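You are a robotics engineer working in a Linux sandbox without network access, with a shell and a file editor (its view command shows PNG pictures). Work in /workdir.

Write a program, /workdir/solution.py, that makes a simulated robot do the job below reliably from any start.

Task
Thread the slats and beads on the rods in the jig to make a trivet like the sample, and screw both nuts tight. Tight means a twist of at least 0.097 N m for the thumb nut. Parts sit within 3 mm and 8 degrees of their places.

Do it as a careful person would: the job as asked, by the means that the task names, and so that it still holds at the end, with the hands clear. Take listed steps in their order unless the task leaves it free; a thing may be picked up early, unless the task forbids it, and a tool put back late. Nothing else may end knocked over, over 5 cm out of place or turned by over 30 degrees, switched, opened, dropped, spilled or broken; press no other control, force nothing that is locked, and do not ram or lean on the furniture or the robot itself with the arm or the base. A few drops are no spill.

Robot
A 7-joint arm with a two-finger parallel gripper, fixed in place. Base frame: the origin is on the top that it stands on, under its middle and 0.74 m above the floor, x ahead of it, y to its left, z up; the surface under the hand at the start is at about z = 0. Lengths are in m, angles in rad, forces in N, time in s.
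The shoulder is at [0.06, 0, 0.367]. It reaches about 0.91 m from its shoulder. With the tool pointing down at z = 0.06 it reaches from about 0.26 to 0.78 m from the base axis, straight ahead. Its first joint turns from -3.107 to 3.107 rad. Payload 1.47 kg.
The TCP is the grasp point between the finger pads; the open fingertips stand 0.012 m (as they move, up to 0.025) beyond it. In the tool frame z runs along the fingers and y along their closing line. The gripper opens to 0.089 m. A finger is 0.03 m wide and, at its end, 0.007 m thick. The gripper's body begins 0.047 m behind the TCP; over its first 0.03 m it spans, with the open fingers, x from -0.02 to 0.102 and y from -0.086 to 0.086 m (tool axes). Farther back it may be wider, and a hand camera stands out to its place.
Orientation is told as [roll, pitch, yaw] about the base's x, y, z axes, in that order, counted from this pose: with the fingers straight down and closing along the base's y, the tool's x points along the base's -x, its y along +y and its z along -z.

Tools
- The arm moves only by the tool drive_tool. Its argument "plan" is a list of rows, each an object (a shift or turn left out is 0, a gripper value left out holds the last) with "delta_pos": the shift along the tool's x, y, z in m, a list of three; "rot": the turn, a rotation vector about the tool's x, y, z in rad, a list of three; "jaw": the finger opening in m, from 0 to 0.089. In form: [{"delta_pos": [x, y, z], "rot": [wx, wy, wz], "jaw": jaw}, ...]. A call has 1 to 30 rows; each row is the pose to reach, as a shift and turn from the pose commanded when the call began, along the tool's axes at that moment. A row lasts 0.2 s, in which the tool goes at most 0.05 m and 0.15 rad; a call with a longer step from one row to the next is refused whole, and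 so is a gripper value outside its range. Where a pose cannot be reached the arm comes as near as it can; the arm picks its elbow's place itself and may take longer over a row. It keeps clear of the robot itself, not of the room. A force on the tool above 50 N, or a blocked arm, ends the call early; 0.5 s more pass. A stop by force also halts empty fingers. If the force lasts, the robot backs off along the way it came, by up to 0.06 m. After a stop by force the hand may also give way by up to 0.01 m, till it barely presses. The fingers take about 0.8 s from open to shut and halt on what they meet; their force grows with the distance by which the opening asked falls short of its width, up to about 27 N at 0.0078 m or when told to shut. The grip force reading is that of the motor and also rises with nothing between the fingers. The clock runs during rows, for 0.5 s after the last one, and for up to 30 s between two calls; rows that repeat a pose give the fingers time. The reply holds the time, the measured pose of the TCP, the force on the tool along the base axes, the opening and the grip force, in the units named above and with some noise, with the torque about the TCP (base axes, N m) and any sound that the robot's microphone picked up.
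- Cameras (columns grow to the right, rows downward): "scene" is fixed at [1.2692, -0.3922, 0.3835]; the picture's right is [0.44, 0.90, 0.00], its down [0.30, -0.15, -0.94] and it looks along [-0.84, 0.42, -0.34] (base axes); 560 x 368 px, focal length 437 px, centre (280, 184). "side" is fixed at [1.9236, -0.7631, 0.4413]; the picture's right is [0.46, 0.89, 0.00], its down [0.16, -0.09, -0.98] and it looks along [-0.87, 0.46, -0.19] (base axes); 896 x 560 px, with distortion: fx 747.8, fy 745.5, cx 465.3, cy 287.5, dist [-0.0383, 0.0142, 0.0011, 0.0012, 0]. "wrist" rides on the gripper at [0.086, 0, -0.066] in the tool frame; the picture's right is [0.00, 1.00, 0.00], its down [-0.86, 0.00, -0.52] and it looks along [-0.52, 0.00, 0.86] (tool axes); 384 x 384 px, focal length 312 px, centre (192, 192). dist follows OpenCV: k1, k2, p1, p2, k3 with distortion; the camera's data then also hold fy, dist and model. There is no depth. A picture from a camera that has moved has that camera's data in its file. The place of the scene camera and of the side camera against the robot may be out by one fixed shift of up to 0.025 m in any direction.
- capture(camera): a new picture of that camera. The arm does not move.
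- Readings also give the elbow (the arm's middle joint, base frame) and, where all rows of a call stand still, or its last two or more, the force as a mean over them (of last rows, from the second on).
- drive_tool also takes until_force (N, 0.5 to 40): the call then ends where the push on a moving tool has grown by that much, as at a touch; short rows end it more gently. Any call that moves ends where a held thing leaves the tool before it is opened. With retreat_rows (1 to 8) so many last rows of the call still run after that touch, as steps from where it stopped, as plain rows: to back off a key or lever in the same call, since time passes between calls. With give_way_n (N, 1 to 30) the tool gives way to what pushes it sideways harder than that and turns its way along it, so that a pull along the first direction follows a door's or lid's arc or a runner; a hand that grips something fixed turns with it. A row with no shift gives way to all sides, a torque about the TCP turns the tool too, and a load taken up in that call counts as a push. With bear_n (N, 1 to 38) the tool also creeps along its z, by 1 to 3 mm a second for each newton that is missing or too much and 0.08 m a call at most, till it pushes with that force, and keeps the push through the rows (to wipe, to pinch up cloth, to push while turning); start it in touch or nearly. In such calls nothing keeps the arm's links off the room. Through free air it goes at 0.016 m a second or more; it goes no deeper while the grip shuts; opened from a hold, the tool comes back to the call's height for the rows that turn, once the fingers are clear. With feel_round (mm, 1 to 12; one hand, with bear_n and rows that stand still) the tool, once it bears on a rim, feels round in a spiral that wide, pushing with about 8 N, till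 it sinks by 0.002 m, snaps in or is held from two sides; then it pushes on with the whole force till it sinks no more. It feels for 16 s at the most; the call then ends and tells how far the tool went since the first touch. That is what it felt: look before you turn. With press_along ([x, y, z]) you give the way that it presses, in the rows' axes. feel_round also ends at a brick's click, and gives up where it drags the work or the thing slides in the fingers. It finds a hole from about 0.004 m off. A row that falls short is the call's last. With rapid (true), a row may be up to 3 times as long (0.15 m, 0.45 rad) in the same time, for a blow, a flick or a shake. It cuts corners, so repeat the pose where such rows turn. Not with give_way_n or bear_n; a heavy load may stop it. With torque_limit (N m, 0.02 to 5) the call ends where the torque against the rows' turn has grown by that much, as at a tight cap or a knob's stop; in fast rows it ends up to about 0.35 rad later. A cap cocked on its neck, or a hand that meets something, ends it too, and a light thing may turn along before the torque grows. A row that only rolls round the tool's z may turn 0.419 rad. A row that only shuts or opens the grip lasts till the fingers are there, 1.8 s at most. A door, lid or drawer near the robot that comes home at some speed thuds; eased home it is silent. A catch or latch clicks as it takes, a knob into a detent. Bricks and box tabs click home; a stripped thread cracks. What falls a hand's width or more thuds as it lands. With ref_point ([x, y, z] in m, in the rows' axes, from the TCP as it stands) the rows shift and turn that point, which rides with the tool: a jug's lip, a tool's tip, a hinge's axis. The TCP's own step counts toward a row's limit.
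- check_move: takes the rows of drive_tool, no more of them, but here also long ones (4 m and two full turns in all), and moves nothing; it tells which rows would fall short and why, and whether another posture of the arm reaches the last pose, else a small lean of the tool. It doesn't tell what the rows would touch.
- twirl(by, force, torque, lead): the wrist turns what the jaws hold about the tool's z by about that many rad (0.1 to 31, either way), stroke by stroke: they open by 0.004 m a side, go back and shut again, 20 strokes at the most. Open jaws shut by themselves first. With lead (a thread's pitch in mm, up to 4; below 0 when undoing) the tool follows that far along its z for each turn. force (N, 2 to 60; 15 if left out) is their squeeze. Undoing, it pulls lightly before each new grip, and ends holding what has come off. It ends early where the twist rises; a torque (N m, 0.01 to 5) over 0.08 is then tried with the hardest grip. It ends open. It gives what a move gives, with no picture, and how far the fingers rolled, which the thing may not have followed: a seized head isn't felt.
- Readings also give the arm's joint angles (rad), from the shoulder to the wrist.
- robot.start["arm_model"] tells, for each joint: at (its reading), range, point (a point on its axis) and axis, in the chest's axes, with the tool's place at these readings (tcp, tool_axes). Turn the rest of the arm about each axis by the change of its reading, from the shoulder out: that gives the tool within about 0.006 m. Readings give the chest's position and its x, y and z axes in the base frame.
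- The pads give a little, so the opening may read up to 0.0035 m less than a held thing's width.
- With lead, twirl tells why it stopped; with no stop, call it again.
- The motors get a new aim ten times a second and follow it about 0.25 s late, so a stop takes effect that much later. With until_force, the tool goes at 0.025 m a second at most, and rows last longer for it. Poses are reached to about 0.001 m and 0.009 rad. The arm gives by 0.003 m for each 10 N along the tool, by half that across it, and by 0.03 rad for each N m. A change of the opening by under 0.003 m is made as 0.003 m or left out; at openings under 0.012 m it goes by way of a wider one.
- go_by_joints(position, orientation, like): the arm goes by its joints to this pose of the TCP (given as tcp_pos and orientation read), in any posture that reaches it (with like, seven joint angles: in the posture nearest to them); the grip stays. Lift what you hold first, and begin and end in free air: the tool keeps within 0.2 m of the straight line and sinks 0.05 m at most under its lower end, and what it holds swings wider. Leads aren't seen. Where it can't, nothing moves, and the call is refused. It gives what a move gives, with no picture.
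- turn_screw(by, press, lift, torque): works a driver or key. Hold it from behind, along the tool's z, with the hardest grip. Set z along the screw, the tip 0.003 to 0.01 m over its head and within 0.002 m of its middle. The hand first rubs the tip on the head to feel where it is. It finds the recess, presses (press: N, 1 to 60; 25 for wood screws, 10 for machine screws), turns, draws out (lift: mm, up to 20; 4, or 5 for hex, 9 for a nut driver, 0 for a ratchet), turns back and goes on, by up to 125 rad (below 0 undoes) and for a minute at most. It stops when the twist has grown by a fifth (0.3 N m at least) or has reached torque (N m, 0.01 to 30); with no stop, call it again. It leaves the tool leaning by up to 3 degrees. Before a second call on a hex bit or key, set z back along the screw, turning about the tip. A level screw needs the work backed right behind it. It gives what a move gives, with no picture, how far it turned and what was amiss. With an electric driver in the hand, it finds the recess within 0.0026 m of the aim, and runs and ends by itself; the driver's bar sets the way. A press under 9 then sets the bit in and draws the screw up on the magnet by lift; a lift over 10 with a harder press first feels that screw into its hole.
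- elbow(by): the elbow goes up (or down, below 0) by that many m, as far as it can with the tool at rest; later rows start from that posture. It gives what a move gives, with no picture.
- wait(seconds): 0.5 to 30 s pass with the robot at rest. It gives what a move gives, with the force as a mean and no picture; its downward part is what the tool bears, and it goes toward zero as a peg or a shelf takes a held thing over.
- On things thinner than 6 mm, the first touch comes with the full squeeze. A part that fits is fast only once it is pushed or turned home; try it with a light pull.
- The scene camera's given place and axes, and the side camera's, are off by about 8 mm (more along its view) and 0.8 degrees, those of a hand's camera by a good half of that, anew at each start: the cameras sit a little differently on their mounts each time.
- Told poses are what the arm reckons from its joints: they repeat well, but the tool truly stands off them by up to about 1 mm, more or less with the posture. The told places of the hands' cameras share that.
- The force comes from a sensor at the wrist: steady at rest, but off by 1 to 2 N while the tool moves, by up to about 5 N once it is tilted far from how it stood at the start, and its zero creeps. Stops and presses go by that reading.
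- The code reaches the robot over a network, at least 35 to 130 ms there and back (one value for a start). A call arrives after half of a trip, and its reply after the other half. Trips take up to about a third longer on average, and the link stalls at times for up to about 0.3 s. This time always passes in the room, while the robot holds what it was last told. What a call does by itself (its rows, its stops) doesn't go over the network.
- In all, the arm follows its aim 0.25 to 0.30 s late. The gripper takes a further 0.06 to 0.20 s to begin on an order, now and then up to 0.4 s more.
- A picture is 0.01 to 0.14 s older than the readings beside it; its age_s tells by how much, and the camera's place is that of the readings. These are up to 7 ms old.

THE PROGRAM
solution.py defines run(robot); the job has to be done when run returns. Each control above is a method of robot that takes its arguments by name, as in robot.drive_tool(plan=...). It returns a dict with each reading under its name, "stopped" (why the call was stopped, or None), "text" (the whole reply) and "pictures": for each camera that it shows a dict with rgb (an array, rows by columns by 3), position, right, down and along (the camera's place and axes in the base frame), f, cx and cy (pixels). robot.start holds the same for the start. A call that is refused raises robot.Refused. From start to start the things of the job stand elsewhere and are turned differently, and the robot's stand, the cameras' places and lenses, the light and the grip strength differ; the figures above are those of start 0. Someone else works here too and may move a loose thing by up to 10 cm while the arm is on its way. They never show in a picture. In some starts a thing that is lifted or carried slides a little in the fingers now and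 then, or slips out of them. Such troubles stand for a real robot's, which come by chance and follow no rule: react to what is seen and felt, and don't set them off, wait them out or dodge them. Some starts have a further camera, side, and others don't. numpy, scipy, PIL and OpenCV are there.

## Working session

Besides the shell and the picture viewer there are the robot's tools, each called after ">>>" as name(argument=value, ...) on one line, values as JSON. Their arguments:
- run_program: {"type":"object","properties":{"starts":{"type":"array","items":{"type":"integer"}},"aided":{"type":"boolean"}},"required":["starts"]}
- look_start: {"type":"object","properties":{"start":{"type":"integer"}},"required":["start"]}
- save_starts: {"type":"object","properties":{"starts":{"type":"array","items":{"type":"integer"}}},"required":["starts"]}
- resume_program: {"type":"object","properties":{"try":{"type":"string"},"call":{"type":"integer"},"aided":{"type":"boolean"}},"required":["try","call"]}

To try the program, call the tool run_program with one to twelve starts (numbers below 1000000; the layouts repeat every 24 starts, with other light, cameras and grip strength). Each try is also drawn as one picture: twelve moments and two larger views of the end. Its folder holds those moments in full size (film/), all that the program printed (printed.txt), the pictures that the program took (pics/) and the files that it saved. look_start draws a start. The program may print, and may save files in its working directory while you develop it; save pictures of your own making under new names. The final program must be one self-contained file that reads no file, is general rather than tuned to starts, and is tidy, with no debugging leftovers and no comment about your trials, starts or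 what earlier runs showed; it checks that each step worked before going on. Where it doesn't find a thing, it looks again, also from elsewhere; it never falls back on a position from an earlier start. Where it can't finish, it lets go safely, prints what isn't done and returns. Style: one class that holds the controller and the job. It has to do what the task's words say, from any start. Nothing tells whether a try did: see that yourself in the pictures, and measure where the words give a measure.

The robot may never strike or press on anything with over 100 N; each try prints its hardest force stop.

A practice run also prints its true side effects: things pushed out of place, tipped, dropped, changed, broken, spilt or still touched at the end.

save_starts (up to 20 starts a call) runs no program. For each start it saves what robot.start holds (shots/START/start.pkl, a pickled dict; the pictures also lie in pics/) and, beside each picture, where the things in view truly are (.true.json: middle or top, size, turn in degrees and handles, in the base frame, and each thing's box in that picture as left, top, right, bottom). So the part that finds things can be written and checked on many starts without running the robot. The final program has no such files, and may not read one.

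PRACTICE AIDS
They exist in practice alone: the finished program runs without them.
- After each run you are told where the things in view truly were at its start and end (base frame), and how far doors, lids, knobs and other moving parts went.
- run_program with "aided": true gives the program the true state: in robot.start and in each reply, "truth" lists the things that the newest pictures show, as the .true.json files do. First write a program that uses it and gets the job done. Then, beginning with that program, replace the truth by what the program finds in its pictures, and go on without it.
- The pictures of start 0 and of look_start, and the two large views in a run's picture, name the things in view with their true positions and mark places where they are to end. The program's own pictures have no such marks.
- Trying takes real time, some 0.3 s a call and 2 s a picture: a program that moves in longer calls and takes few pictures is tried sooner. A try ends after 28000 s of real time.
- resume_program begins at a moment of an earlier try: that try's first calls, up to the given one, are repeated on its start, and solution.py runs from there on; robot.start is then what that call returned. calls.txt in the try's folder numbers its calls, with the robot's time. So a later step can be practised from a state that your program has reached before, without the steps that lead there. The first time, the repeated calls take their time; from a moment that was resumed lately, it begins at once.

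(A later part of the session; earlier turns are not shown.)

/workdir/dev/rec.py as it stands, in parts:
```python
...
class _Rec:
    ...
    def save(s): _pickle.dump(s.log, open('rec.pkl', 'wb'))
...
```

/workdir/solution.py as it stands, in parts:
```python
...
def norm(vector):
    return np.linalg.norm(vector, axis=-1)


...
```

View /workdir/view/end049.png

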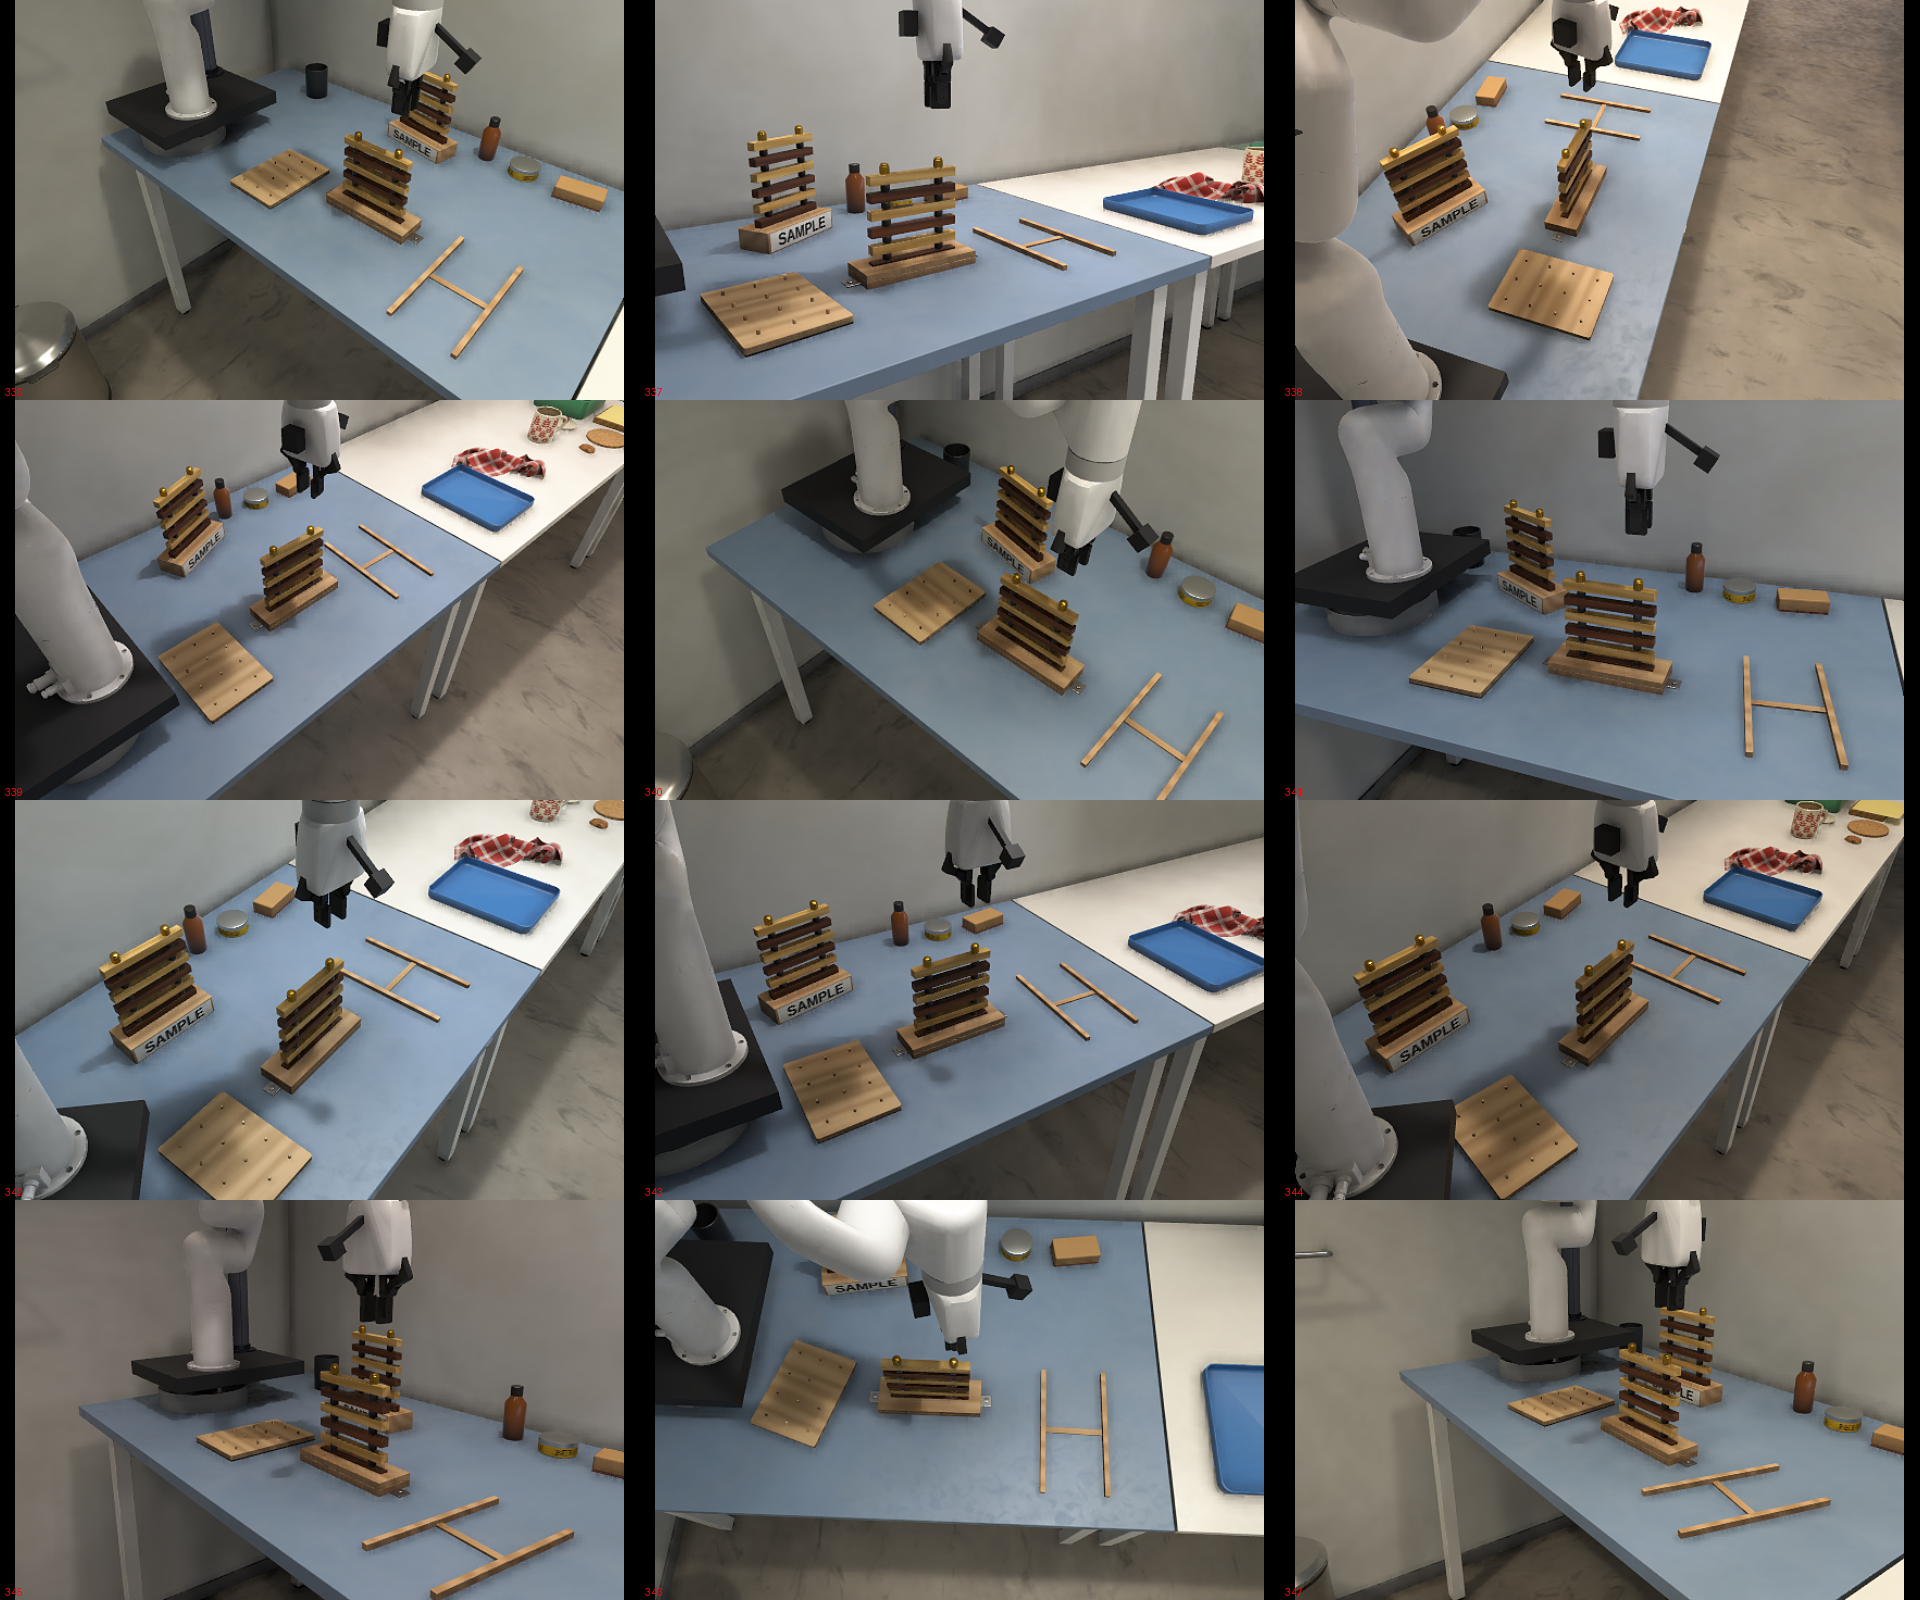

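View /workdir/runs/049_start346/film.png

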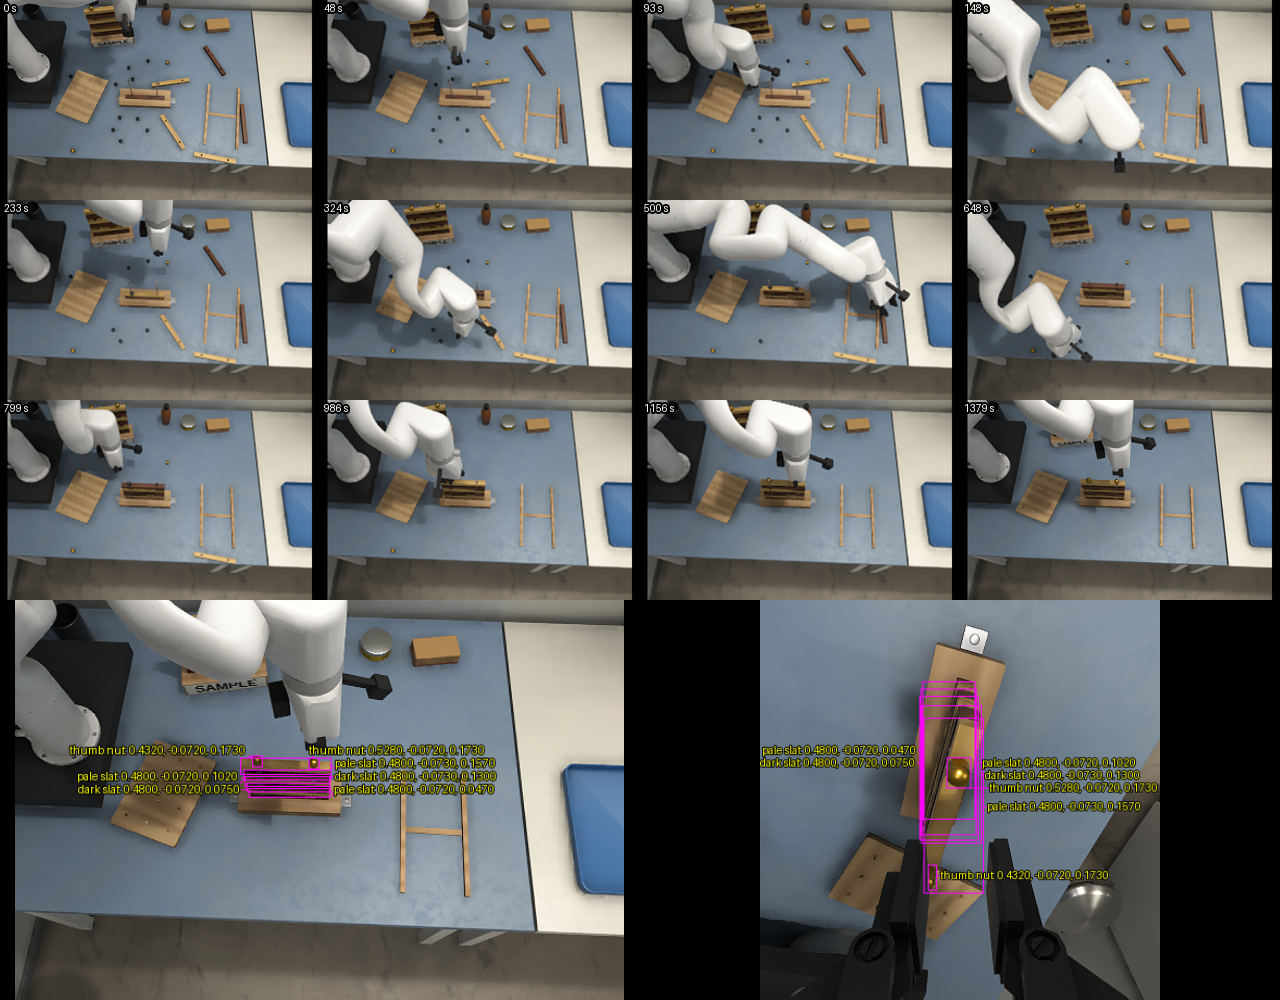

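```bash
cd /workdir && python3 -c "
import glob, json, numpy as np
from PIL import Image, ImageDraw
P=np.array([0.528,-0.072,0.143])
sel=[]
for f in sorted(glob.glob('runs/049_start346/pics/*_wrist.json'), key=lambda s:int(s.split('/')[-1].split('_')[0])):
    n=int(f.split('/')[-1].split('_')[0])
    c=json.load(open(f))
    d=P-np.array(c['position'])
    z=d@np.array(c['along'])
    if z<=0.03: continue
    u=c['cx']+c['f']*(d@np.array(c['right']))/z; v=c['cy']+c['f']*(d@np.array(c['down']))/z
    if n>520 and 30<u<354 and 30<v<354:
        el=np.degrees(np.arcsin(-d[2]/np.linalg.norm(d)))
        sel.append((n,u,v,z,el,f))
print(len(sel))
step=max(1,len(sel)//18)
sel=sel[::step][:18]
M=Image.new('RGB',(6*256,3*256))
for i,(n,u,v,z,el,f) in enumerate(sel):
    im=Image.open(f[:-5]+'.png').convert('RGB').crop((int(u)-64,int(v)-64,int(u)+64,int(v)+64)).resize((256,256),Image.LANCZOS)
    ImageDraw.Draw(im).text((4,4),'%d el%.0f'%(n,el),fill=(255,0,0))
    M.paste(im,((i%6)*256,(i//6)*256))
M.save('view/bead346.png')
"
md5sum solution.py runs/049_start346/solution.py runs/048_start348/solution.py; grep -n "^class \|^def \|^import\|^from" solution.py; grep -n -i "open(\|truth\|pickle\|imwrite\|\.save(\|debug\|trial\|start [0-9]" solution.py; python3 -m pyflakes solution.py 2>&1 | head; sed -n 1,30p solution.py
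```

```text
13
5222c6d4253ca278937cf43f28be31fc  solution.py
5222c6d4253ca278937cf43f28be31fc  runs/049_start346/solution.py
5222c6d4253ca278937cf43f28be31fc  runs/048_start348/solution.py
12:from itertools import product
13:from types import SimpleNamespace as Record
15:import cv2
16:import numpy as np
17:from scipy import ndimage
18:from scipy.optimize import least_squares
19:from scipy.spatial import KDTree
20:from scipy.spatial.transform import Rotation
76:def turn(vector):
81:def turn_vector(matrix):
85:def wrap(angle):
89:def bearing(vector):
93:def norm(vector):
97:def hand(heading, pitch=0.0, roll=0.0):
103:def lattice(low, high, step):
109:def probe(image, pixels, method=cv2.INTER_LINEAR):
115:class TrivetMaker:
1622:def run(robot):
python3.13: No module named pyflakes
"""Build a trivet: thread beads and slats on the jig's two rods and screw on the nuts.

The scene camera only tells on which side the table is. All measuring is done
with the wrist camera, whose mount is first calibrated on the beads. The order of
the slats is read from the sample. Each part is measured from close by, gripped,
checked in the hand, lowered on its rod under a force guard and then seen or felt
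to be seated. Parts that lie awkwardly are first set down upright on a clear spot,
and one that is lost is searched for. The nuts are turned till the wrist's torque
sensor shows that they are tight.
Units are m, rad and N, in the base frame.
"""
from itertools import product
from types import SimpleNamespace as Record

import cv2
import numpy as np
from scipy import ndimage
from scipy.optimize import least_squares
from scipy.spatial import KDTree
from scipy.spatial.transform import Rotation

UP = np.array([0.0, 0.0, 1.0])
CIRCLE = np.array([[np.cos(angle), np.sin(angle), 0] for angle in np.arange(24) * np.pi / 12])
QUARTER_TURNS = Rotation.create_group("O").as_matrix()

# The robot.
SHOULDER = np.array([0.06, 0.0, 0.0])
WRIST = (0.2468, 0.0761)  # the wrist's centre: behind the TCP and beside the tool's axis
REACH = (0.15, 0.6485)  # from the shoulder to the wrist's centre
MAST = -0.95  # the first joint's angle at which the upper arm leans back toward the mast
```

View /workdir/view/bead346.png

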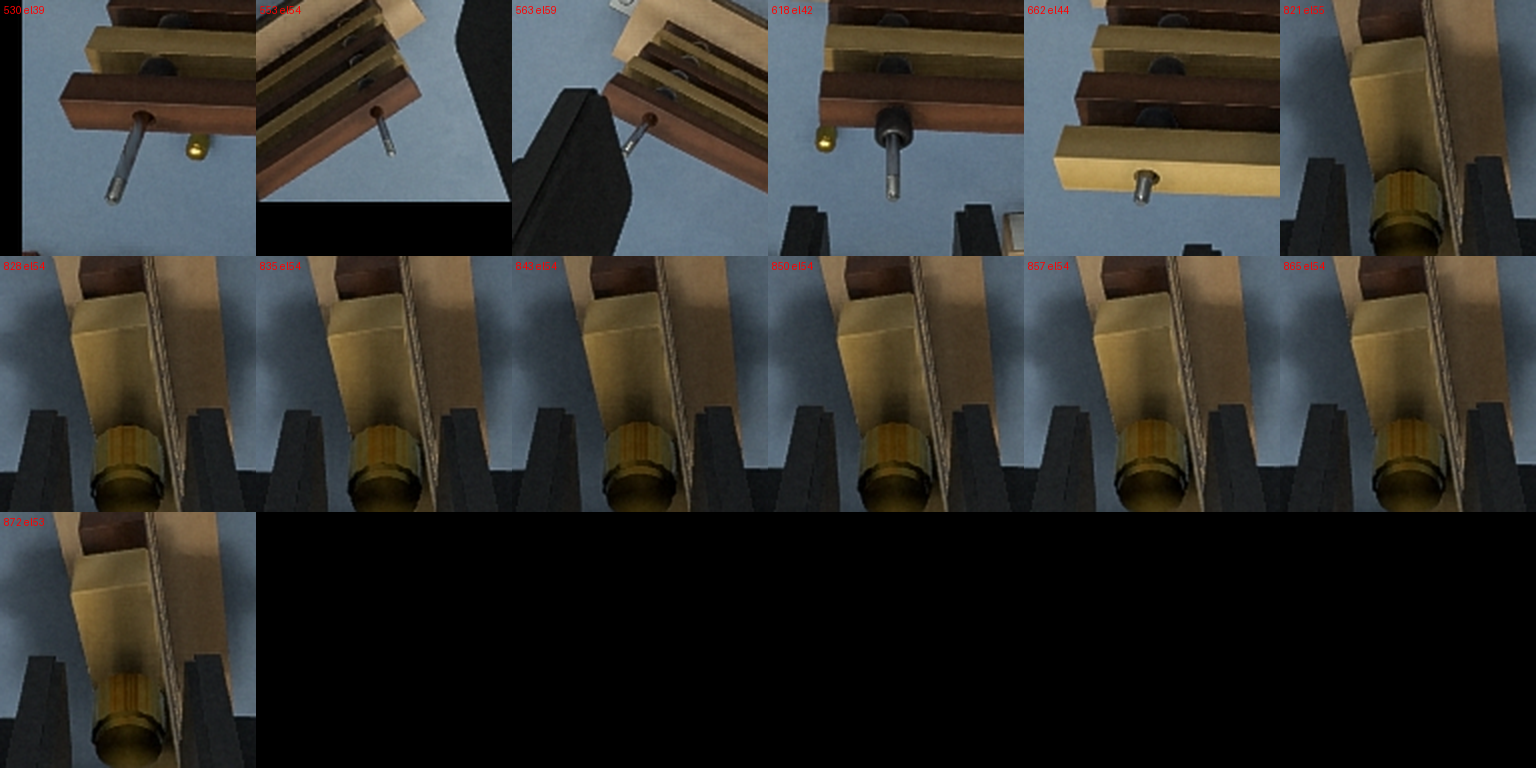

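```bash
cd /workdir && F="runs/048_start*/printed.txt runs/049_start*/printed.txt"; echo tries $(ls $F | wc -l) done $(grep -l "trivet is built" $F | wc -l); echo slips $(cat $F | grep -c slipped) in $(grep -l slipped $F | wc -l); echo missed $(cat $F | grep -c "could not be taken") in $(grep -l "could not be taken" $F | wc -l); cat $F | grep -o "twist of [0-9.]*" | sort | sed -n '1p;$p'; cat $F | grep -v "twist of" | sort | uniq -c
```

```text
tries 24 done 24
slips 10 in 7
missed 16 in 14
twist of 0.125
twist of 0.235
      7 A bead part could not be taken from where it was seen.
      5 A bead part did not get to its place on the stack.
      6 A bead part has slipped out of the fingers.
      7 A dark part could not be taken from where it was seen.
      3 A dark part did not get to its place on the stack.
      3 A dark part has slipped out of the fingers.
      1 A nut did not get on its rod.
      1 A nut part has slipped out of the fingers.
      2 A pale part could not be taken from where it was seen.
     24 The trivet is built and both nuts are tight.
```

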